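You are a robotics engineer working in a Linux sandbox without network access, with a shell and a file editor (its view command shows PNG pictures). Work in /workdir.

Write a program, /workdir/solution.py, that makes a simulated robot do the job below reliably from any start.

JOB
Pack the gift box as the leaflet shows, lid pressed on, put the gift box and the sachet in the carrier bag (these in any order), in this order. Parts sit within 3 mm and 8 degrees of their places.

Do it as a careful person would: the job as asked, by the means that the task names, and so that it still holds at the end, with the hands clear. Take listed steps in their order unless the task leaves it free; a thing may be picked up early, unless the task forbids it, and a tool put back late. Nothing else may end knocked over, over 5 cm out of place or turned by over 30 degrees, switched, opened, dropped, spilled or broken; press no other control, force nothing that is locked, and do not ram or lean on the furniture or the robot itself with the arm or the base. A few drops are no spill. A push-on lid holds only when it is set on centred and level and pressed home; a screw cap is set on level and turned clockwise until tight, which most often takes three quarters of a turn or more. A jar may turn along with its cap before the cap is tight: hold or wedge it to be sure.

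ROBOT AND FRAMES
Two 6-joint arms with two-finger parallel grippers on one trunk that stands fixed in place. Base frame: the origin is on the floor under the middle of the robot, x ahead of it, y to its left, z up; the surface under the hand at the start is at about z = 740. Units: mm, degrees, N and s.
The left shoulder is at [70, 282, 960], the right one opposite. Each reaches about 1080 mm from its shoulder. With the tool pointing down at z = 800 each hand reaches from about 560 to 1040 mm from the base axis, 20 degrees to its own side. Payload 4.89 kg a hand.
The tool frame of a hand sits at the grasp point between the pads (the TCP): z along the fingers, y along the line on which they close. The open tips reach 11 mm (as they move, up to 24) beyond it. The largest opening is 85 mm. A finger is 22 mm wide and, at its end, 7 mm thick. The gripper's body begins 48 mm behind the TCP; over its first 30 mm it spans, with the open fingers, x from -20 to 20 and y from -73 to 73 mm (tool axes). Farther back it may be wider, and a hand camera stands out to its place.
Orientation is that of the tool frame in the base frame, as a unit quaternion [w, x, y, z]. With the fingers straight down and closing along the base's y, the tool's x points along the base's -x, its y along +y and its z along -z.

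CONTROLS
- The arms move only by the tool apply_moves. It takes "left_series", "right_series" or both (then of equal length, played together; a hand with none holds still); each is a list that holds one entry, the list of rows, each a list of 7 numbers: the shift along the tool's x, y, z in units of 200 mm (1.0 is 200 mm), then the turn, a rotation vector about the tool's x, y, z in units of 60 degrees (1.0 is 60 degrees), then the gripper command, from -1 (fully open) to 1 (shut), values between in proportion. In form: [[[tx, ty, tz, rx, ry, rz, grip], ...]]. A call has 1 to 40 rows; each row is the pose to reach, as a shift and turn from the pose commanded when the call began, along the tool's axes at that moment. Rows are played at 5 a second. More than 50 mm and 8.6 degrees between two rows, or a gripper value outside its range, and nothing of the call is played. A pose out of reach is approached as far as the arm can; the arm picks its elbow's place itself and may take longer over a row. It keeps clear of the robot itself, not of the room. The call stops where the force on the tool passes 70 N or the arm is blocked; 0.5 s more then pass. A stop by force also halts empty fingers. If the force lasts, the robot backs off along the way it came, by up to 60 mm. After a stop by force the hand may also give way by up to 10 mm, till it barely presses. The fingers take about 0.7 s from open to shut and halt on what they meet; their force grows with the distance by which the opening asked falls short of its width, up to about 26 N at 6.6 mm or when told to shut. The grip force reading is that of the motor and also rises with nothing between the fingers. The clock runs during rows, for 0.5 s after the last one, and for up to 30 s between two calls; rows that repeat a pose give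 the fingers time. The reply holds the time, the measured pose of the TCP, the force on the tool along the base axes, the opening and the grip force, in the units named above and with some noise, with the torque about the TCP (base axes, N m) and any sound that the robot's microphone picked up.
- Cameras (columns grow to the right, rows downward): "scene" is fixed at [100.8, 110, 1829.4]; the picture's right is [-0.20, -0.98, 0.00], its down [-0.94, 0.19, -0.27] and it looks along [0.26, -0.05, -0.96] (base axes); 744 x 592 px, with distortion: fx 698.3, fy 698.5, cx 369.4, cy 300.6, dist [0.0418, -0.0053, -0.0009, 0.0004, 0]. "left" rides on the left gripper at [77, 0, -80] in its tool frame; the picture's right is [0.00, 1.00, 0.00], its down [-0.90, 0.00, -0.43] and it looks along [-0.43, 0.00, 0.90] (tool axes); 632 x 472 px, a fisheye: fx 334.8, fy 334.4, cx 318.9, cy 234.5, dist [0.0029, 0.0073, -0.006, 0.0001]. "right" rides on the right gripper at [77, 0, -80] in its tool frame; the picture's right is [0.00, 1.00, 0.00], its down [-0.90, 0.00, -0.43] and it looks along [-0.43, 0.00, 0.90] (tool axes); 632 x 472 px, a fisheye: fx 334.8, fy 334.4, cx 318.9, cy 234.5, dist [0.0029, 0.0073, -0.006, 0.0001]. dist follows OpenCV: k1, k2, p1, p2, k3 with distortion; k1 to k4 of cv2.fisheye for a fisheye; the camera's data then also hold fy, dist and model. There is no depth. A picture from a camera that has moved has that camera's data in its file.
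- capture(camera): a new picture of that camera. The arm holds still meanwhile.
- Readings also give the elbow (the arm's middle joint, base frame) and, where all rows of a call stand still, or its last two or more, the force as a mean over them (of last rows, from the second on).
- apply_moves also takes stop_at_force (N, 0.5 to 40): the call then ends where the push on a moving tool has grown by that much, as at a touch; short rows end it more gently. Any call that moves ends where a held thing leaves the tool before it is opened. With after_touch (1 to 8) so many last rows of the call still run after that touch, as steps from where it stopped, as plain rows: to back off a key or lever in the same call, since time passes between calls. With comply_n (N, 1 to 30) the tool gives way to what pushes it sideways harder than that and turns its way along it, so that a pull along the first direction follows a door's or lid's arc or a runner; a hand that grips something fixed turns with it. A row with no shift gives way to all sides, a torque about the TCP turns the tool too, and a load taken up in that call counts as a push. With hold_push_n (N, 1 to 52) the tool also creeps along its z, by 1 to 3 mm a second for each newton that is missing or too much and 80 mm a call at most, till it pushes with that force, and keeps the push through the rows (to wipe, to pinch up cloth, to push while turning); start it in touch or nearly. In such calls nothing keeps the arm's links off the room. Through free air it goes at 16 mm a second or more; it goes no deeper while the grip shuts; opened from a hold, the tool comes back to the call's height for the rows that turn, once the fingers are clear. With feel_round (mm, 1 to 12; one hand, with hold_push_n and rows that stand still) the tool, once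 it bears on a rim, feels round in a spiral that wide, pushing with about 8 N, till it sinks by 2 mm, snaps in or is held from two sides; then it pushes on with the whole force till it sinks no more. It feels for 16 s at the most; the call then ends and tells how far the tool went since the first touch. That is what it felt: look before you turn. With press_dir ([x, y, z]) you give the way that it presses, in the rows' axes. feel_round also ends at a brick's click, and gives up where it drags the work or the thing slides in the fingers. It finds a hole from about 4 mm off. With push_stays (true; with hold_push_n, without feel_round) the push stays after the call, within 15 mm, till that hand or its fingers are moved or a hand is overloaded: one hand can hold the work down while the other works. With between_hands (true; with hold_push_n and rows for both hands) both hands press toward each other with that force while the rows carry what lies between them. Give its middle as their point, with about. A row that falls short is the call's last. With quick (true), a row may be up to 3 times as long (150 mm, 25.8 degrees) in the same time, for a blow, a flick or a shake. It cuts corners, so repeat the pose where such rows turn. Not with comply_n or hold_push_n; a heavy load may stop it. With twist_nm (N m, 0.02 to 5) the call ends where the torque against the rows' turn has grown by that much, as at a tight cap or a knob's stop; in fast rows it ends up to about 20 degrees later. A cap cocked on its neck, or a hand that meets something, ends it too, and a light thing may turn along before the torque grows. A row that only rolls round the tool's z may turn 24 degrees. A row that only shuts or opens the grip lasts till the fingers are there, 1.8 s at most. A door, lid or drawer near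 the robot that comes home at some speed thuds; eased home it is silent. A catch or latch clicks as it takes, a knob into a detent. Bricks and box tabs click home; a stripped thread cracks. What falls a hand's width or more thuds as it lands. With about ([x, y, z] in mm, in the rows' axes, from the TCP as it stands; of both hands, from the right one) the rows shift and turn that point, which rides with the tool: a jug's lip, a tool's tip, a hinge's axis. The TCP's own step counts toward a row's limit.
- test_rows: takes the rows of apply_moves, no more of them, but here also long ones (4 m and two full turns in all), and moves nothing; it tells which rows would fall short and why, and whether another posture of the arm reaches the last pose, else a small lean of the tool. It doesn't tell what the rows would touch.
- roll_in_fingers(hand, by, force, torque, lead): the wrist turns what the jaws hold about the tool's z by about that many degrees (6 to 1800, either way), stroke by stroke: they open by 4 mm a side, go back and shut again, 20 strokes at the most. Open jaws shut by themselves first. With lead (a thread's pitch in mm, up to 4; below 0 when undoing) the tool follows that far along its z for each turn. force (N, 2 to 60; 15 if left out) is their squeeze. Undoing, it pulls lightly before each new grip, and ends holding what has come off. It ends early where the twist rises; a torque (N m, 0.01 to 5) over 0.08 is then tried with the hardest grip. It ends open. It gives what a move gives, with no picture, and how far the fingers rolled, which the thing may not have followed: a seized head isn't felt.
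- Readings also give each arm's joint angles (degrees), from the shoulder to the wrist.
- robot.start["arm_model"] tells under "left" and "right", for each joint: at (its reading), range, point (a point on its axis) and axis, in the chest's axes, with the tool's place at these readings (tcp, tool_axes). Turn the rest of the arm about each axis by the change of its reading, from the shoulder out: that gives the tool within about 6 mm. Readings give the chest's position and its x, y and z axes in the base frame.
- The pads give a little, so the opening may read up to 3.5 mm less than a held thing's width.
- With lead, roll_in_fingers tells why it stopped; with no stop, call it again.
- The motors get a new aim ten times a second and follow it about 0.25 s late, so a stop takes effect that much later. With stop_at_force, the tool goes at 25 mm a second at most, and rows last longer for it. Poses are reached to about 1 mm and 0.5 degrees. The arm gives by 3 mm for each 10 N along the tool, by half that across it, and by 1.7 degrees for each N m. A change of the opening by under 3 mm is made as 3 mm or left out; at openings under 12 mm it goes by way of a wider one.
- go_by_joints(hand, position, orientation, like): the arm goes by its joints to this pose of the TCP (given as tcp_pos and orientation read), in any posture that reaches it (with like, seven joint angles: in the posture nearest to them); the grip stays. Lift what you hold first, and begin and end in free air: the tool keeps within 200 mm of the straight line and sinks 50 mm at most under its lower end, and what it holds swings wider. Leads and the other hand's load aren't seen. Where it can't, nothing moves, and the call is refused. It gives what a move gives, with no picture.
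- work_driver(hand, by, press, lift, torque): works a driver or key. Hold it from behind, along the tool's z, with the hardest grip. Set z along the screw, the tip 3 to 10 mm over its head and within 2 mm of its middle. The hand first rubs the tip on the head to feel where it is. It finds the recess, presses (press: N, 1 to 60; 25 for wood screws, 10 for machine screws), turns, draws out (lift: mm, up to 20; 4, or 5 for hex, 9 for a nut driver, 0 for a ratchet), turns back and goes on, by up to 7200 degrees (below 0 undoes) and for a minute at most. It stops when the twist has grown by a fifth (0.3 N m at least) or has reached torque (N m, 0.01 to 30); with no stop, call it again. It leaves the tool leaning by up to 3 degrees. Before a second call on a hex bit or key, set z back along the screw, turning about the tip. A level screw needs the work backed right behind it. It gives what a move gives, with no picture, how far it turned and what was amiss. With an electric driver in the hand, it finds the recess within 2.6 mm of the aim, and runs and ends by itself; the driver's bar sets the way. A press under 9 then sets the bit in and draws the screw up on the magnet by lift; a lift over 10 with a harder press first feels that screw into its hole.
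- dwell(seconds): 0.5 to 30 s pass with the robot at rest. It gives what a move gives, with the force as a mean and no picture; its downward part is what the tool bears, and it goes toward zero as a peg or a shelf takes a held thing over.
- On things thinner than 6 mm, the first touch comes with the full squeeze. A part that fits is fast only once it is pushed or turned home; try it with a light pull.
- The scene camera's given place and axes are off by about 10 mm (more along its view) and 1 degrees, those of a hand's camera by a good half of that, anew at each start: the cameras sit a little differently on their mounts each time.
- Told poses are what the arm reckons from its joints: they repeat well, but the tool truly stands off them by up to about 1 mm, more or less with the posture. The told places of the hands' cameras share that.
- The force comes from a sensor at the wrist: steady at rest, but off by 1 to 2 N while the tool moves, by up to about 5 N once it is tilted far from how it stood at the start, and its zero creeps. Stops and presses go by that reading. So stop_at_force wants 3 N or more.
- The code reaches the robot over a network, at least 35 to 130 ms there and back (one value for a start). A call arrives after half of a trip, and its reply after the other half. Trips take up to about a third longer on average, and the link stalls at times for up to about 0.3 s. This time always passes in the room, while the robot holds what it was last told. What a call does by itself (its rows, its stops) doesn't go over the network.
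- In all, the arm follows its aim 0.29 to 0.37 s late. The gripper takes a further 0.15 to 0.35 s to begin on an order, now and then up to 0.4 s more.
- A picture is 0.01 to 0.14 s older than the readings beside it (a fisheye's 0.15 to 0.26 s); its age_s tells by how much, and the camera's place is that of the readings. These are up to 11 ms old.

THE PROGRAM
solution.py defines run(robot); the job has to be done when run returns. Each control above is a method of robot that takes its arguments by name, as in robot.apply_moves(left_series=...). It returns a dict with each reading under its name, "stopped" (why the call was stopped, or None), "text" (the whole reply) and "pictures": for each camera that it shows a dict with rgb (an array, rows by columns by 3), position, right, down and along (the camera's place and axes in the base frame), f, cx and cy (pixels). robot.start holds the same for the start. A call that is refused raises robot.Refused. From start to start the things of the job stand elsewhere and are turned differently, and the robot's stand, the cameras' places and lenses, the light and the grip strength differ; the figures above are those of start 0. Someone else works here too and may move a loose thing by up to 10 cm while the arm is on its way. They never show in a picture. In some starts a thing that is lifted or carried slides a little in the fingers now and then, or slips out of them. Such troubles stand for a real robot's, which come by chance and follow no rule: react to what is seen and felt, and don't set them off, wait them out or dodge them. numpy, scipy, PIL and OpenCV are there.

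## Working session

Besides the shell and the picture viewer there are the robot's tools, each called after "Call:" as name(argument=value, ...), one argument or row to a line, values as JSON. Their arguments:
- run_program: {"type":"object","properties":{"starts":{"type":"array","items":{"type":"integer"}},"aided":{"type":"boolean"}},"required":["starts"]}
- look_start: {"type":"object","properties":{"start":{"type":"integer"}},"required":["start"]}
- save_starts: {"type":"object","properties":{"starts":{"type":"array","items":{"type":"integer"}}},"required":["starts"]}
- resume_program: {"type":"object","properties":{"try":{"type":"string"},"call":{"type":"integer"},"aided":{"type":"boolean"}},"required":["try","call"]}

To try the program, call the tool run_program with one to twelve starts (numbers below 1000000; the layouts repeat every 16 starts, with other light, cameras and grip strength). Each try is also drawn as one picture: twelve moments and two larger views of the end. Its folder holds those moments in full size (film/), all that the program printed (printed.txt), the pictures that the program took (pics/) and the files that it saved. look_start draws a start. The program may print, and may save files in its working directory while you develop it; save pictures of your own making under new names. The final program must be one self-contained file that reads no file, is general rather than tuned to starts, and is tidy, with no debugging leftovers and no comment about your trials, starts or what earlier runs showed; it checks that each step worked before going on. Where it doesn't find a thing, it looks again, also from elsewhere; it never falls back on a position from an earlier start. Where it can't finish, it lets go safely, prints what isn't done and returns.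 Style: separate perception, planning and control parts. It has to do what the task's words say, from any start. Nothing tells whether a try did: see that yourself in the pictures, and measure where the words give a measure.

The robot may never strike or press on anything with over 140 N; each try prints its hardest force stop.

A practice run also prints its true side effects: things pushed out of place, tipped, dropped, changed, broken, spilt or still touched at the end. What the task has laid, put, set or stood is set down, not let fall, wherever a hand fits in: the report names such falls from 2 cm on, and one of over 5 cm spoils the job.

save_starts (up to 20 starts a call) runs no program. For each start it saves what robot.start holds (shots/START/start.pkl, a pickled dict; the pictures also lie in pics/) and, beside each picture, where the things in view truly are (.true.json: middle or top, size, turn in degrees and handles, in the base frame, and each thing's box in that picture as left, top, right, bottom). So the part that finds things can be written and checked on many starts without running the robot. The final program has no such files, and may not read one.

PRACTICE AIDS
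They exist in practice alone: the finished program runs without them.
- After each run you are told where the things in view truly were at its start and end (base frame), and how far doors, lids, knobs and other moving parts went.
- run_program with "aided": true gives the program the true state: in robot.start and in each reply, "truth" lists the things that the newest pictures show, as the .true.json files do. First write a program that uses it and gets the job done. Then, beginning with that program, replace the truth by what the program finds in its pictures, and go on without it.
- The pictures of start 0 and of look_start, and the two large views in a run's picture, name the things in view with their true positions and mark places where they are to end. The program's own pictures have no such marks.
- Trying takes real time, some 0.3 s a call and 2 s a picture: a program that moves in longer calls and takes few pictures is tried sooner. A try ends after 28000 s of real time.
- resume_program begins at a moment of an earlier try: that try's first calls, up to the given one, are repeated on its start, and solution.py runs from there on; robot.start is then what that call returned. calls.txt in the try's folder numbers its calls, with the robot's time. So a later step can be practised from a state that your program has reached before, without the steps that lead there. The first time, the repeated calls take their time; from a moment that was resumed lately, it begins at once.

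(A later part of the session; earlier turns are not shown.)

```bash
cd /workdir && cat dev/p6_*.py dev/dbg.py
```

```text
# ======================================================================================
# Control
# ======================================================================================

def as_rows(base, poses, grip):
    """Rows for apply_moves or test_rows; the turns run on smoothly past half a turn."""
    rows, last = [], np.zeros(3)
    for T in poses:
        relative = inverse(base) @ T
        turning = rotation_vector(relative)
        last = min((turning, turning - 360 * unit(turning)), key=lambda v: np.linalg.norm(v - last))
        rows.append([*map(float, relative[:3, 3] / 200), *map(float, last / 60), grip])
    return rows


def grip_for(opening):
    return float(np.clip(1 - 2 * opening / WIDEST, -1, 1))


class Hand:
    """One arm with its gripper and its camera; both hands share the newest readings."""

    def __init__(self, robot, side, readings):
        self.robot, self.side, self.readings = robot, side, readings
        self.camera = Camera()
        self.asked = self.opening
        self.laden = False

    @property
    def T(self):
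        w, x, y, z = self.readings[self.side + "_orientation"]
        return pose(self.readings[self.side + "_tcp_pos"], Rotation.from_quat([x, y, z, w]).as_matrix())

    @property
    def opening(self):
        return float(self.readings[self.side + "_opening"])

    @property
    def squeeze(self):
        """The grip force on something between the fingers."""
        return float(self.readings[self.side + "_gripper_force"]) * (self.opening > 0.8)

    def gripping(self):
        return self.squeeze > 2.5

    def _send(self, rows, **options):
        """Plays rows; returns why they were stopped, if they were."""
        try:
            reply = self.robot.apply_moves(**{self.side + "_series": [rows]}, **options)
        except self.robot.Refused as refusal:
            raise Trouble(f"a move was refused: {refusal}") from refusal
        self.readings.update({key: value for key, value in reply.items() if key != "pictures"})
        self.readings["snapped"] |= "snap" in reply["text"]
        return reply["stopped"] or ""

    def _stand(self, rows, **options):
        self._send([[0.0] * 6 + [grip_for(self.asked)]] * rows, **options)

    def _play(self, poses, **options):
        """Goes through some poses; True if a force stopped the hand."""
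        for _ in range(len(poses) + 5):
            base, count = self.T, 1
            while count < min(40, len(poses)) and apart(base, poses[count])[1] < 150:
                count += 1
            stopped = self._send(as_rows(base, poses[:count], grip_for(self.asked)), **options)
            if "left the tool" in stopped:
                if self.laden and not self.tighten(3.0):
                    raise Trouble("what the hand held has slipped out")
                count = int(np.argmin([sum(apart(self.T, T)) for T in poses[:count]]))
            elif stopped:
                return True
            elif apart(self.T, poses[count - 1])[0] > 12:
                break
            poses = poses[count:]
            if not poses:
                return False
        raise Trouble("the arm fell short of its aim")

    def in_reach(self, path):
        rows = as_rows(self.T, path, grip_for(self.asked))
        try:
            reply = self.robot.test_rows(**{self.side + "_series": [rows[::-(len(rows) // 40 + 1)][::-1]]})
        except self.robot.Refused:
            return False
        return "every row is in reach" in reply["text"]

    def follow(self, path):
        """Moves through free air."""
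        if self._play(path + path[-1:]):
            raise Trouble("the arm met something on its way")

    def glide(self, T, step=20.0):
        self.follow(path_through(self.side, [self.T, T], step))

    def feel(self, T, force, step=2.0):
        """Goes slowly to T, or till something pushes back with that force; returns the way left."""
        start = self.T
        between, degrees = orientation_path(start, T)
        count = int(np.ceil(max(apart(start, T)[0] / step, degrees / 3, 1)))
        line = [pose(start[:3, 3] + s * (T - start)[:3, 3], between(s)) for s in np.arange(1, count + 1) / count]
        self._play(line + [T], stop_at_force=force)
        return apart(self.T, T)[0]

    def feel_round(self):
        """Slides what bears on a rim round in a small spiral till it sinks in."""
        self._stand(4, hold_push_n=6, feel_round=4)

    def press(self, force):
        """Pushes along the fingers for a moment."""
        self._stand(10, hold_push_n=force)

    def slide(self, way, force):
        """Goes sideways and keeps up a push along the fingers."""
        self._play(eased(self.T, shift(*way) @ self.T, 4), hold_push_n=force)

    def fingers(self, opening):
        """Sets the opening, and waits till the fingers are there or have closed on something."""
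        closing, rows = opening < self.opening, 2 * (opening != self.asked)
        self.asked, self.laden = opening, False
        for _ in range(3):
            if rows:
                self._stand(rows)
            if abs(self.opening - opening) < 3 or closing and self.gripping():
                return
            rows = 3

    def tighten(self, force):
        """Closes a little further if the grip is weaker than that; True if something is held."""
        for _ in range(2):
            if self.squeeze < force and self.asked > 0:
                self.fingers(max(self.asked - 3, 0))
        self.laden = self.gripping()
        return self.laden

    def look(self):
        picture = self.robot.capture(camera=self.side)["pictures"][self.side]
        return View(picture, self.camera, self.opening)


@dataclass
class Load:
    """What the working hand holds, with its pose in the tool frame."""
    name: str
    grasp: Grasp
    T: np.ndarray


CLEAR_OF_BAG = 1010.0


class Skills:
    """Looking, taking and putting down with one hand at a time, while the other is parked."""

    def __init__(self, robot, world):
        self.readings = {key: value for key, value in robot.start.items() if key != "pictures"} | {"snapped": False}
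        self.hands = {side: Hand(robot, side, self.readings) for side in SIDES}
        self.hand = self.hands["left"]
        self.world, self.planner = world, Planner(world)
        self.load = None

    # ---- Moving

    def leave_start(self):
        """Brings both hands down, clear of the shelf, and out to their sides."""
        for side, hand in self.hands.items():
            x, y, _ = hand.T[:3, 3]
            hand.follow(path_through(side, [hand.T, tool_down((min(x, 360), y, 1060)), self.planner.parking(side)], 45))

    def load_blocks(self, tool=np.eye(4)):
        return [solid.moved(tool @ self.load.T) for solid in self.world.shapes[self.load.name].solids] if self.load else []

    def travel(self, T):
        hand = self.hand
        routes = self.planner.routes(hand.side, hand.T, T, hand.opening, self.load_blocks())
        for stops in itertools.islice(routes, 8):
            path = path_through(hand.side, stops, 32 if self.load else 45)
            if hand.in_reach(path):
                hand.follow(path)
                self.check_load()
                return
        LOG("no way from", hand.T[:3, 3], lean_and_yaw(hand.T), "to", T[:3, 3], lean_and_yaw(T))
        raise NoWay(f"there is no free way for the {hand.side} hand")

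    def travel_to_any(self, poses, room):
        """Goes to the first of some poses that has so much room and a free way; returns it."""
        hand = self.hand
        blocks, skin = self.planner.obstacles(hand.side), skin_of(self.load_blocks())
        for T in poses:
            if clearance(hand.side, T, hand.opening, blocks, skin) > room:
                with contextlib.suppress(NoWay):
                    self.travel(T)
                    return T
        raise NoWay(f"there is no free way for the {hand.side} hand")

    def reaches(self, T):
        """Whether the robot itself finds that the working hand can come down to a pose."""
        above = shift(z=90) @ T
        return self.hand.in_reach(path_through(self.hand.side, [self.hand.T, above, T], 60))

    def park(self):
        self.travel(self.planner.parking(self.hand.side))

    def use(self, side):
        if side != self.hand.side:
            self.park()
            self.hand = self.hands[side]

    def leave_bag(self):
        """Rises straight up between the handles; empty fingers shut, so as not to catch them."""
        if not self.load:
            self.hand.fingers(0)
        self.hand.glide(at_height(self.hand.T, CLEAR_OF_BAG), 15)

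    def back_off(self):
        """After trouble: notes whether the load is still there, and draws the hand out of contact."""
        hand, world = self.hand, self.world
        if self.load and not self.holding():
            world.last_seen[self.load.name] = hand.T @ self.load.T
            self.load = None
        if not self.load and hand.gripping():
            hand.fingers(hand.opening + 10)
        if hand.T[2, 3] < SAFE_HEIGHT:
            hand.feel(shift(z=32) @ hand.T if self.load else hand.T @ shift(z=-32), 8, 5)
        if hand.T[2, 3] < CLEAR_OF_BAG and world.over_bag(hand.T[:3, 3]):
            self.leave_bag()

    # ---- Looking

    def look_from(self, sights):
        """Views of targets, given with yaw, pitch and distance, as far as the hand has room."""
        views = []
        for sight in sights:
            T = self.planner.viewpoint(self.hand.side, *sight, self.load_blocks())
            if T is not None:
                with contextlib.suppress(NoWay):
                    self.travel(T)
                    views.append(self.look())
        return views

    def look(self):
        view = self.hand.look()
        view.load = self.load_blocks(view.tool)
        return view

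    def look_aside(self, target, tool):
        """One view of a target from across the direction of a tool pose."""
        yaw, now = lean_and_yaw(tool)[1], lean_and_yaw(self.hand.T)[1]
        for swing, pitch in itertools.product((90, 55), (-15, 15)):
            for side_yaw in sorted((wrap(yaw + swing), wrap(yaw - swing)), key=lambda a: abs(a - now)):
                views = self.look_from([(target, side_yaw, pitch, 200)])
                if views:
                    return views
        return []

    def measure(self, name, views):
        """Makes a thing's pose exact from some views, if the last of them still shows it there."""
        if not self.world.refit(name, views) or self.world.gone(name, views[-1]):
            self.lose(name)

    def lose(self, name):
        self.world.forget(name)
        raise Trouble(f"the {name} is not where it was")

    def measure_load(self, view):
        """Sees how the load sits between the fingers; it can only shift and turn along the pads."""
        load, shape = self.load, self.world.shapes[self.load.name]
        if load.grasp.width > 5:
            view.load = []
            slack, axes = [3, 0.5, 1.5, 1, 5, 1], view.tool[:3, :3]
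            fit = fit_shape([view], shape, view.tool @ load.T, slack, axes=axes)
            if fit.support < 0.6:
                wide = fit_shape([view], shape, view.tool @ load.T, [6, 0.5, 6, 1, 10, 1], (18, 12, 6, 4, 2.5, 1.5), axes=axes)
                fit = wide if wide.support > fit.support + 0.15 else fit
            LOG(load.name, "in hand", pose_error(inverse(view.tool) @ fit.T, load.T), "s %.2f" % fit.support, fit.count)
            if fit.support > 0.4:
                load.T = inverse(view.tool) @ fit.T
            view.load = self.load_blocks(view.tool)

    # ---- Taking and putting down

    def holding(self):
        grasp = self.load.grasp
        return self.hand.gripping() and grasp.width - grasp.give < self.hand.opening < grasp.width + 4

    def check_load(self):
        if self.load and not (self.hand.tighten(3.0) and self.holding()):
            raise Trouble(f"the {self.load.name} is not in the hand")

    def pick(self, name, transfer):
        world, grasp = self.world, transfer.grasp
        world.poses[name] = transfer.start
        self.use(transfer.side)
        hand = self.hand
        views = self.look_aside(transfer.start[:3, 3], transfer.start @ grasp.T)
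        if views:
            self.measure(name, views)
        hand.fingers(grasp.opening)
        for move, distance in ((self.travel, HOVER), (hand.glide, 30)):
            move(world.poses[name] @ grasp.T @ shift(z=-distance))
            views.append(self.look())
            self.measure(name, views)
            if self.planner.grip_room(hand.side, world.poses[name] @ grasp.T, grasp, self.planner.obstacles(hand.side, [name])) < 0:
                raise Trouble(f"there is no room to take the {name} this way")
        if hand.feel(world.poses[name] @ grasp.T, 6, 4) > 3.5:
            raise Trouble(f"the fingers met something on their way round the {name}")
        hand.fingers(grasp.squeeze)
        hand.tighten(grasp.force)
        wanted = inverse(grasp.T)
        error = pose_error(inverse(hand.T) @ world.poses[name], wanted) * (1, 0, 1, 0, 1, 0)
        self.load = Load(name, grasp, nudged(wanted, error))
        world.forget(name)
        if not self.holding():
            self.load = None
            hand.fingers(grasp.opening)
            raise Trouble(f"the fingers did not get hold of the {name}")
        hand.glide(shift(z=25) @ hand.T, 10)
        LOG(name, "lifted, error", error)
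        self.check_load()

    def let_go(self, retreat=55.0):
        """Opens the fingers and draws back along them."""
        hand, load = self.hand, self.load
        self.load = None
        self.world.last_seen[load.name] = hand.T @ load.T
        hand.fingers(load.grasp.release)
        hand.glide(hand.T @ shift(z=-retreat), 12)

    def press_down(self, point, forces):
        """Presses on a point with the shut finger tips, harder till it snaps; returns how high it stayed."""
        hand = self.hand
        homes = [tool_down(point + tip_reach(0) * Z, yaw) for yaw in (lean_and_yaw(hand.T)[1], 0, 90, -90)]
        home = shift(z=-30) @ self.travel_to_any([shift(z=30) @ T for T in homes], 5)
        hand.fingers(0)
        hand.glide(shift(z=16) @ home)
        hand.feel(shift(z=-3) @ home, 4)
        for force in forces:
            if force == forces[0] or not self.readings["snapped"]:
                hand.press(force)
        height = hand.T[2, 3] - home[2, 3]
        hand.glide(shift(z=50) @ home)
        return height

    def drag(self, name):
        """Slides a thing clear under the shut finger tips; where it then lies has to be seen anew."""
        drags = self.planner.drags(name)
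        if not drags:
            raise Trouble(f"there is no way to slide the {name} clear")
        side, tool, way = drags[0]
        self.use(side)
        hand, world = self.hand, self.world
        hand.fingers(0)
        self.travel(shift(z=30) @ tool)
        self.measure(name, [self.look()])
        hand.feel(shift(z=-42) @ tool, 3, 4)
        hand.slide(way, 3)
        hand.glide(shift(*way[:2], 30) @ tool, 10)
        world.poses[name] = shift(*way) @ world.poses[name]
        world.forget(name)

    def set_down(self, place):
        """Stands the load on a free place of the mat."""
        hand, name = self.hand, self.load.name
        self.travel(shift(z=25) @ place @ inverse(self.load.T))
        self.measure_load(self.look())
        hand.glide(shift(z=10) @ place @ inverse(self.load.T))
        if hand.feel(shift(z=-8) @ place @ inverse(self.load.T), 3.5) > 18:
            raise Trouble(f"something is in the way of the {name}")
        self.let_go()
        self.world.poses[name] = place

# ---- development hooks ----
import pickle as _pk, time as _tm
np.set_printoptions(precision=2, suppress=True, linewidth=170)
_LOG = open('log.txt', 'w'); _N = [0, 0]; _T0 = _tm.time()
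_TRUE = {}
_NAMES = {'gift box': 'box', 'black box insert': 'insert', 'mini face cream pot': 'face cream', 'mini clay mask pot': 'clay mask', 'mini night cream pot': 'night cream', 'pink guest soap': 'soap', 'small thank-you tag': 'tag', 'gold box lid': 'lid', 'sachet': 'sachet', 'carrier bag': 'bag', 'gift kit board': 'mat', 'gift box leaflet': 'leaflet'}
def LOG(*a, **k):
    print(*a, file=_LOG, flush=True, **k)
def ERR(name, T):
    return (T[:3, 3] - _TRUE[name]['centre']).round(1) if name in _TRUE else T[:3, 3].round(1)
def DUMP(job):
    s = job.skills; f = 'w%03d.pkl' % _N[0]
    _pk.dump(dict(poses=job.world.poses, packed=job.world.packed, side_wall=job.world.side_wall, side=s.hand.side, T=s.hand.T, opening=s.hand.opening, load=s.load and (s.load.name, s.load.T)), open(f, 'wb'))
    return f
_IN = [0.0]
class _Spy:
    def __init__(s, r): s.r = r; s.start = r.start; s.Refused = r.Refused; s.last = dict(r.start)
    def __getattr__(s, name):
        def call(**kw):
            _N[0] += 1
            t0 = _tm.time()
            rep = getattr(s.r, name)(**kw)
            _IN[0] += _tm.time() - t0
            for t in rep.get('truth') or []:
                n = _NAMES.get(t['name'], t['name'])
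                if n in _TRUE and np.linalg.norm(np.subtract(t['centre'], _TRUE[n]['centre'])) > 3 and t['centre'][2] < 800 and _TRUE[n]['centre'][2] < 800: LOG('TRUTH', n, _TRUE[n]['centre'], '->', t['centre'], t.get('tilt'))
                _TRUE[n] = t
            if name == 'capture':
                c = kw['camera']; p = dict(rep['pictures'][c]); rgb = np.asarray(p.pop('rgb'))
                p['png'] = cv2.imencode('.png', rgb)[1]
                _pk.dump({'pic': p, 'opening': s.last.get(c + '_opening'), 'side': c, 'truth': rep.get('truth')}, open('v%03d.pkl' % _N[0], 'wb'))
                LOG('#%d' % _N[0], 'capture', c)
            elif name == 'test_rows':
                if 'every row' not in rep['text']: LOG('#%d' % _N[0], 'test', rep['text'][:200])
            else:
                s.last.update(rep)
                h = 'left' if 'left_series' in kw or kw.get('hand') == 'left' else 'right'
                extra = [l for l in rep['text'].split('\n') if not l.startswith(('left', 'right', 'chest', 'clock')) or 'short' in l]
                LOG('#%d' % _N[0], 't%.1f' % rep['clock'], h, {k: v for k, v in kw.items() if 'series' not in k} or '', rep[h + '_tcp_pos'], 'F', rep[h + '_ft_force'], *(['M', rep[h + '_ft_torque']] if len(kw) > 1 else []), 'w', rep[h + '_opening'], rep[h + '_gripper_force'], rep['stopped'] or '', extra or '')
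            return rep
        return call
_run = run
def run(robot):
    try: _run(_Spy(robot))
    finally: LOG('real', round(_tm.time() - _T0), 'in calls', round(_IN[0]), 'cpu', round(_tm.process_time()), 'calls', _N[0])
```

```bash
cd /workdir && cat dev/p7_*.py
```

```text
# ======================================================================================
# The job
# ======================================================================================

LOOSE_THINGS = ["box", "insert", "lid", "sachet", "clay mask", "night cream", "soap", "face cream", "tag"]
# How far a part sinks from the first rim that it could meet, and how far short of its place it may be felt to stop.
SINKING = collections.defaultdict(lambda: (24.0, 8.0), insert=(14.0, 2.5), lid=(34.0, 4.5))
TAG_OFFSETS = [(0, 0), (-1.1, 0), (1.1, 0), (0, 0), (0, 1.6), (0, -1.6), (0, 3.2), (0, -3.2), (2.4, 0), (-2.4, 0),
               (0, 4.8), (0, -4.8)]
BAG_FLOOR, BAG_END, ABOVE_BAG = -62.0, 116.5, 190.0
IN_BAG = {"box": shift(-19, 0, BAG_FLOOR + 25.5), "sachet": shift(96, 0, BAG_FLOOR + 47.5) @ turn(Z, 90)}
MOST_TROUBLES = 8


class Job:
    """The steps of the job in their order; each is checked, and tried again after trouble."""

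    def __init__(self, robot):
        self.world = World()
        self.skills = Skills(robot, self.world)
        self.planner = self.skills.planner
        self.calibrated, self.bagged = set(), {}
        self.surveyed = self.pressed = False
        self.bag_inside = None
        self.failures = collections.Counter()

    def steps_left(self):
        steps = {} if self.surveyed else {"find the things": self.survey}
        steps |= {f"pack the {name}": functools.partial(self.pack, name) for name in PLACES if name not in self.world.packed}
        steps |= {} if self.pressed else {"press the lid on": self.press_lid}
        return steps | {f"put the {name} into the bag": functools.partial(self.bag, name)
                        for name in IN_BAG if name not in self.bagged}

    def run(self):
        troubles, unsure = collections.Counter(), False
        self.skills.leave_start()
        while self.steps_left():
            title, step = next(iter(self.steps_left().items()))
            if troubles[title] >= MOST_TROUBLES:
                break
            try:
                LOG("=====", title, troubles[title], "recover" * unsure)
                if unsure:
                    self.recover(troubles[title])
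                else:
                    step()
                unsure = False
            except Trouble as trouble:
                print(f"Trying to {title}: {trouble}.")
                LOG("TROUBLE", trouble, DUMP(self))
                troubles[title] += 1
                unsure = True
        self.withdraw()
        print("Not done: " + ", ".join(self.steps_left()) if self.steps_left() else "The job is done.")

    def withdraw(self):
        """Puts down what is still held and takes the hands clear."""
        skills = self.skills
        with contextlib.suppress(Trouble):
            skills.back_off()
            if skills.load:
                self.put_aside()
        with contextlib.suppress(Trouble):
            if skills.load:
                skills.hand.feel(at_height(skills.hand.T, TABLE_TOP), 3.5, 5)
                skills.let_go()
        with contextlib.suppress(Trouble):
            skills.park()

    # ---- Finding the things

    def survey(self):
        world, skills = self.world, self.skills
        if "left" not in self.calibrated:
            skills.use("left")
            views = []
            for y in (330, 190, 50, -90):
                skills.travel(tool_down((360, y, 1000), -90, 15))
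                views.append(skills.look())
            balance_colours(skills.hand.camera, views, [(250, 600), (-100, 350)])
            world.find_mat(views)
            for name in ("box", "insert"):
                if not world.find(name, views, world.areas()):
                    raise Trouble(f"the {name} is not in view")
            self.calibrate("left", views)
            world.refit_mat(views)
            self.find_leaflet()
            self.look_over_table(0)
        self.calibrate("right")
        self.find_bag()
        self.surveyed = True
        if self.missing():
            self.look_over_table(25)

    def calibrate(self, side, views=()):
        """Learns where a hand's camera truly sits, from five sides of the box and the insert."""
        world, skills, sign = self.world, self.skills, SIDES[side]
        if side in self.calibrated:
            return
        skills.use(side)
        names = ["insert", "box"]
        middle = np.mean([world.where(name)[:3, 3] for name in names], axis=0)
        sights = [(-50, 0, 80, 10, 240), (0, 60, 0, 15, 210), (0, -60, 0, -20, 260), (30, 0, -85, -10, 190),
                  (-70, 0, -85, 15, 290)]
        around = skills.look_from([(middle + (x, y, 0), yaw * sign, pitch, far) for x, y, yaw, pitch, far in sights])
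        camera = skills.hand.camera
        if len(around) < 4:
            raise Trouble("there is no room to look at the box from all sides")
        balance_colours(camera, around, [(c - 150, c + 150) for c in world.beside_mat(0, 0)[:2]])
        level = [SHAPES[name].resting(Z, heading(world.poses[name][:3, 0]), (*world.poses[name][:2, 3], MAT_TOP))
                 for name in names]
        poses = calibrate(camera, [*views, *around], [(SHAPES[name], T) for name, T in zip(names, level)])
        LOG("calibrated", side, pose_error(camera.correction, np.eye(4)), np.zeros(1), camera.gain, poses and [ERR(n, T) for n, T in zip(names, poses)])
        if not poses:
            raise Trouble("the pictures of the box and the insert do not agree")
        world.poses.update(zip(names, poses))
        camera.margin = 2.0
        self.calibrated.add(side)

    def find_leaflet(self):
        """The leaflet is in the hands' way and tells where the wall is; unseen, it is taken to be near."""
        world, skills = self.world, self.skills
        views = []
        for y in (-100, 60):
            with contextlib.suppress(NoWay):
                skills.travel(pose(world.beside_mat(30, y, 1000)) @ turn(Y, -35) @ tool_down((0, 0, 0), -90, 10))
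                views.append(skills.look())
        if views:
            starts = [world.leaflet_at(x, y) for x in range(190, 320, 40) for y in range(-320, 90, 40)]
            world.fit_fixture("leaflet", views, starts)

    def find_bag(self):
        """Measures the bag; returns how it looks inside."""
        world, skills = self.world, self.skills
        skills.use("right")
        guess = world.poses.get("bag", world.last_seen.get("bag", pose(world.beside_mat(15, -430))))
        target = np.array([*guess[:2, 3], TABLE_TOP + 80])
        views = skills.look_from([(target, 90, 25, 330), (target + (0, 60, 0), 90, 30, 300), (target + (0, 40, 0), -90, -5, 330)])
        if not ("bag" in world.poses and world.refit("bag", views)) and not world.find("bag", views, world.areas(target)[1:2]):
            raise Trouble("the bag is not in view")
        if world.poses["bag"][1, 0] < 0:
            world.poses["bag"] = world.poses["bag"] @ turn(Z, 180)
        if world.side_wall is None:
            world.side_wall = world.poses["bag"][1, 3] - 262
        return inside_of_bag(views[-1], world.poses["bag"])

    def missing(self):
        held = [self.skills.load.name] if self.skills.load else []
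        return [name for name in LOOSE_THINGS if name not in (*self.world.poses, *self.world.packed, *self.bagged, *held)]

    def look_close(self, swing):
        """Views from three sides of the places where missing things were last."""
        places = [self.world.likely_place(name) for name in self.missing()]
        sights = [(np.array([*place[:2], MAT_TOP]), yaw + swing, pitch, 230) for place in places if place is not None
                  for yaw, pitch in ((-80, 10), (0, -10), (80, 10))]
        return self.skills.look_from(sights[:6])

    def look_over_table(self, swing):
        """Checks each thing's place and searches for those that are gone, with both hands if need be."""
        world, skills = self.world, self.skills
        sights = [(world.beside_mat(x, y, MAT_TOP), yaw + swing, pitch, 310) for x, y, yaw, pitch in
                  [(0, -130, -90, 15), (0, 40, -90, 10), (20, 230, -90, 10), (40, 220, 0, -5), (0, -60, 0, 0), (40, 150, 80, 5)]]
        views = []
        for side in sorted(self.calibrated, key=lambda side: side != skills.hand.side):
            skills.use(side)
            views += skills.look_from(sights)
            if self.surveyed:
                views += self.look_close(swing)
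            self.review(views)
            if not self.missing():
                break

    def review(self, views):
        """Brings what is known into line with new views."""
        world = self.world
        part = next((name for name in PLACES if name not in world.packed), None)
        if part in self.missing() and "box" in world.poses and world.seated(part, views):
            return
        for name in LOOSE_THINGS:
            if name in world.poses and world.in_view(name, views) and not world.refit(name, views):
                world.forget(name)
            world.tell_way_up(name, views)
        for name in self.missing():
            world.find(name, views, world.areas(world.likely_place(name)))
        for name in self.missing():
            world.find_again(name, views)

    def recover(self, count):
        """After trouble: frees the hand and finds out anew where things are."""
        world, skills = self.world, self.skills
        skills.back_off()
        swing = 25 * ((count - 1) % 3) * (-1) ** count
        if skills.load and self.missing():
            views = self.look_close(swing)
            if all([world.find(name, views, world.areas(world.likely_place(name))[:2]) for name in self.missing()]):
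                return
        if skills.load:
            self.put_aside()
        if self.pressed:
            self.check_fall_into_bag()
        if "left" in self.calibrated and self.steps_left():
            self.look_over_table(swing)

    def check_fall_into_bag(self):
        """A thing that slipped over the bag is in it if the bag now looks different inside."""
        world = self.world
        for name in self.missing():
            if name in world.last_seen and world.over_bag(world.last_seen[name][:3, 3]):
                if differs(self.find_bag(), self.bag_inside):
                    self.bagged[name] = inverse(world.poses["bag"]) @ world.last_seen[name]

    # ---- Carrying

    def held(self):
        skills = self.skills
        return {(skills.hand.side, skills.load.grasp): Hold(skills.hand.T @ skills.load.T, 0.0)}

    def bring(self, name, goal):
        """Takes a thing and, if need be, sets it down on the way; returns the carry that ends at the goal."""
        world, skills = self.world, self.skills
        for _ in range(6):
            ends = goal()
            start = self.held() if skills.load else self.planner.resting_holds(name, world.where(name), toward=ends)
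            transfer = self.choose(name, start, ends)
            if not transfer:
                self.make_room(name, goal)
                continue
            self.take(name, transfer)
            if transfer.final:
                return transfer
            skills.set_down(transfer.end)
        raise Trouble(f"there is no way to bring the {name} to its place")

    def take(self, name, transfer):
        if not self.skills.load:
            self.failures[name, transfer.side, transfer.grasp] += 1
            self.skills.pick(name, transfer)
            self.failures[name, transfer.side, transfer.grasp] -= 1

    def choose(self, name, start, goal):
        """The best first carry from some holds to others, straight there if it can be."""
        return (self.in_reach(name, links(start, goal, final=True))
                or self.in_reach(name, self.planner.relays(name, start, goal)))

    def in_reach(self, name, transfers):
        """The best of some carries that the robot itself finds in reach, or None."""
        skills = self.skills

        def dislike(transfer):
            return (transfer.cost + 0.3 * (transfer.side != skills.hand.side)
                    + 1.2 * self.failures[name, transfer.side, transfer.grasp])

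        LOG(name, "transfers", len(transfers), [(t.side, round(float(t.cost), 1), t.final) for t in sorted(transfers, key=dislike)[:4]])
        for transfer in sorted(transfers, key=dislike)[:40]:
            for hold in transfer.holds[bool(skills.load):]:
                if not any(hold.out_of_reach for hold in transfer.holds):
                    skills.use(transfer.side)
                    hold.out_of_reach = not skills.reaches(hold.T @ transfer.grasp.T)
            if not any(hold.out_of_reach for hold in transfer.holds):
                return transfer
        return None

    def make_room(self, name, goal):
        """Moves the thing that crowds the named one most, or the box, to a free place; failing that, uses rougher means."""
        world, planner, skills = self.world, self.planner, self.skills
        if skills.load:
            return self.put_aside()
        stuck = not planner.resting_holds(name, world.poses[name])
        rough = stuck and name in (*POTS, "soap") and self.in_reach(name, planner.rough_transfers(name))
        for other in [] if rough else planner.crowding(name, goal):
            start = planner.resting_holds(other, world.poses[other])
            stages = planner.stages(other, start, shun=world.solids(other))
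            transfer = self.in_reach(other, [transfer for stage in stages for transfer in links(start, stage)])
            if transfer:
                self.take(other, transfer)
                return skills.set_down(transfer.end)
        if rough:
            self.take(name, rough)
            skills.set_down(rough.end)
            world.forget(name)
        elif stuck or name in PLACES:
            skills.drag(name if stuck else "box")
        raise Trouble(f"there was no room to take the {name}")

    def put_aside(self):
        name, start = self.skills.load.name, self.held()
        transfer = self.in_reach(name, [transfer for stage in self.planner.stages(name, start) for transfer in links(start, stage)])
        if not transfer:
            raise Trouble(f"there is no free place for the {name}")
        self.skills.set_down(transfer.end)

    # ---- Packing

    def pack(self, name):
        world, skills = self.world, self.skills
        transfer = self.bring(name, lambda: self.planner.seat_holds(name))
        skills.readings["snapped"] = False
        self.lower_into_box(name, inverse(world.poses["box"]) @ transfer.end)
        skills.let_go(30 if name == "lid" else 55)
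        skills.hand.fingers(70)
        if not world.seated(name, [skills.look()], felt=True):
            raise Trouble(f"the {name} is not seen in its place")

    def lower_into_box(self, name, place):
        """Aims the load by sight and lowers it by feel; where it meets a rim, feels for the way in."""
        world, skills, hand = self.world, self.skills, self.skills.hand
        sinking, tolerance = SINKING[name]

        def aim(x, y, z):
            return world.poses["box"] @ shift(x, y, z) @ place @ inverse(skills.load.T)

        def off_place():
            return (hand.T @ skills.load.T - world.poses["box"] @ place)[:3, 3]

        toward_robot = -np.sign(world.poses["box"][0, 1])
        looks = [(75 * toward_robot, 36), (40 * toward_robot, 14)] if name == "lid" else [(0, 55), (0, 6)]
        for x, y in TAG_OFFSETS if name == "tag" else [(0, 0)] * 3:
            views = []
            for aside, above in [] if x or y else looks:
                (hand.glide if views else skills.travel)(aim(0, aside, sinking + above))
                views.append(skills.look())
                skills.measure_load(views[-1])
                skills.measure("box", views)
            for _ in range(2):
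                hand.glide(aim(x, y, sinking + (8 if name == "lid" else 3)), 15)
            hand.feel(aim(x, y, -4), 4.5)
            LOG(name, "PECK", x, y, "short %.1f" % off_place()[2])
            if off_place()[2] > tolerance and name != "tag":
                hand.feel_round()
                LOG(name, "PECK felt round", off_place())
            skills.check_load()
            if off_place()[2] < tolerance:
                world.poses["box"] = shift(*off_place()[:2] * (name != "tag")) @ world.poses["box"]
                return
            hand.glide(shift(z=sinking + 6 - off_place()[2]) @ hand.T, 10)
        raise Trouble(f"the {name} does not go into its place")

    def press_lid(self):
        world, skills = self.world, self.skills
        box = world.where("box")
        if apart(skills.hand.T, box)[0] > 150:
            skills.use("left" if box[1, 3] > 0 else "right")
            skills.measure("box", skills.look_from([(box[:3, 3], yaw, 10, 220) for yaw in (-60, 30)]) + [skills.look()])
        height = skills.press_down(carry(world.poses["box"], 25.5 * Z), (8, 12, 17, 23))
        LOG("snapped", skills.readings["snapped"], "height %.1f" % height)
        if height > 3 or not skills.readings["snapped"] and height > 1:
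            world.unpack_lid(height)
            raise Trouble("the lid does not go home")
        self.pressed = True

    # ---- Bagging

    def bag(self, name):
        world, skills = self.world, self.skills
        if not skills.load:
            self.bag_inside = self.find_bag()
        transfer = self.bring(name, lambda: self.planner.bag_holds(name, IN_BAG[name], ABOVE_BAG))
        place = inverse(world.poses["bag"]) @ transfer.end
        self.lower_into_bag(name, place)
        self.bagged[name] = inverse(world.poses["bag"]) @ skills.hand.T @ skills.load.T
        skills.let_go(32)
        skills.leave_bag()

    def lower_into_bag(self, name, place):
        """Checks that the bag is still there and lowers the load by feel; the sachet goes where the box leaves room."""
        world, skills, hand = self.world, self.skills, self.skills.hand

        def aim(x, z):
            return shift(z=z) @ world.poses["bag"] @ shift(x - place[0, 3]) @ place @ inverse(skills.load.T)

        skills.travel_to_any([shift(-90, 240 - 20 * k) @ aim(0, 110 + 30 * k) for k in range(5)] + [shift(-110) @ aim(0, 265)], 12)
        view = skills.look()
        skills.measure_load(view)
        if world.gone("bag", view):
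            skills.lose("bag")
        spots = [(place[0, 3], 6.0)]
        if name == "sachet":
            box = float(np.clip(self.bagged["box"][0, 3], -21, 21))
            ends = sorted(((box + sign * (95 + BAG_END)) / 2 for sign in (1, -1)), key=abs)
            spots = [(np.clip(ends[0], -97, 97), 12.0), (np.clip(ends[1], -97, 97), 12.0), (np.clip(ends[0], -80, 80), 62.0)]
        for x, tolerance in spots:
            skills.travel(aim(x, ABOVE_BAG))
            skills.measure_load(skills.look())
            hand.glide(aim(x, ABOVE_BAG))
            short = hand.feel(aim(x, -6), 3.5, 4) - 6
            LOG(name, "BAG short %.1f" % short)
            skills.check_load()
            if short < tolerance:
                return
            hand.glide(aim(x, ABOVE_BAG), 10)
        raise Trouble(f"the {name} met something on its way into the bag")


def run(robot):
    Job(robot).run()
```

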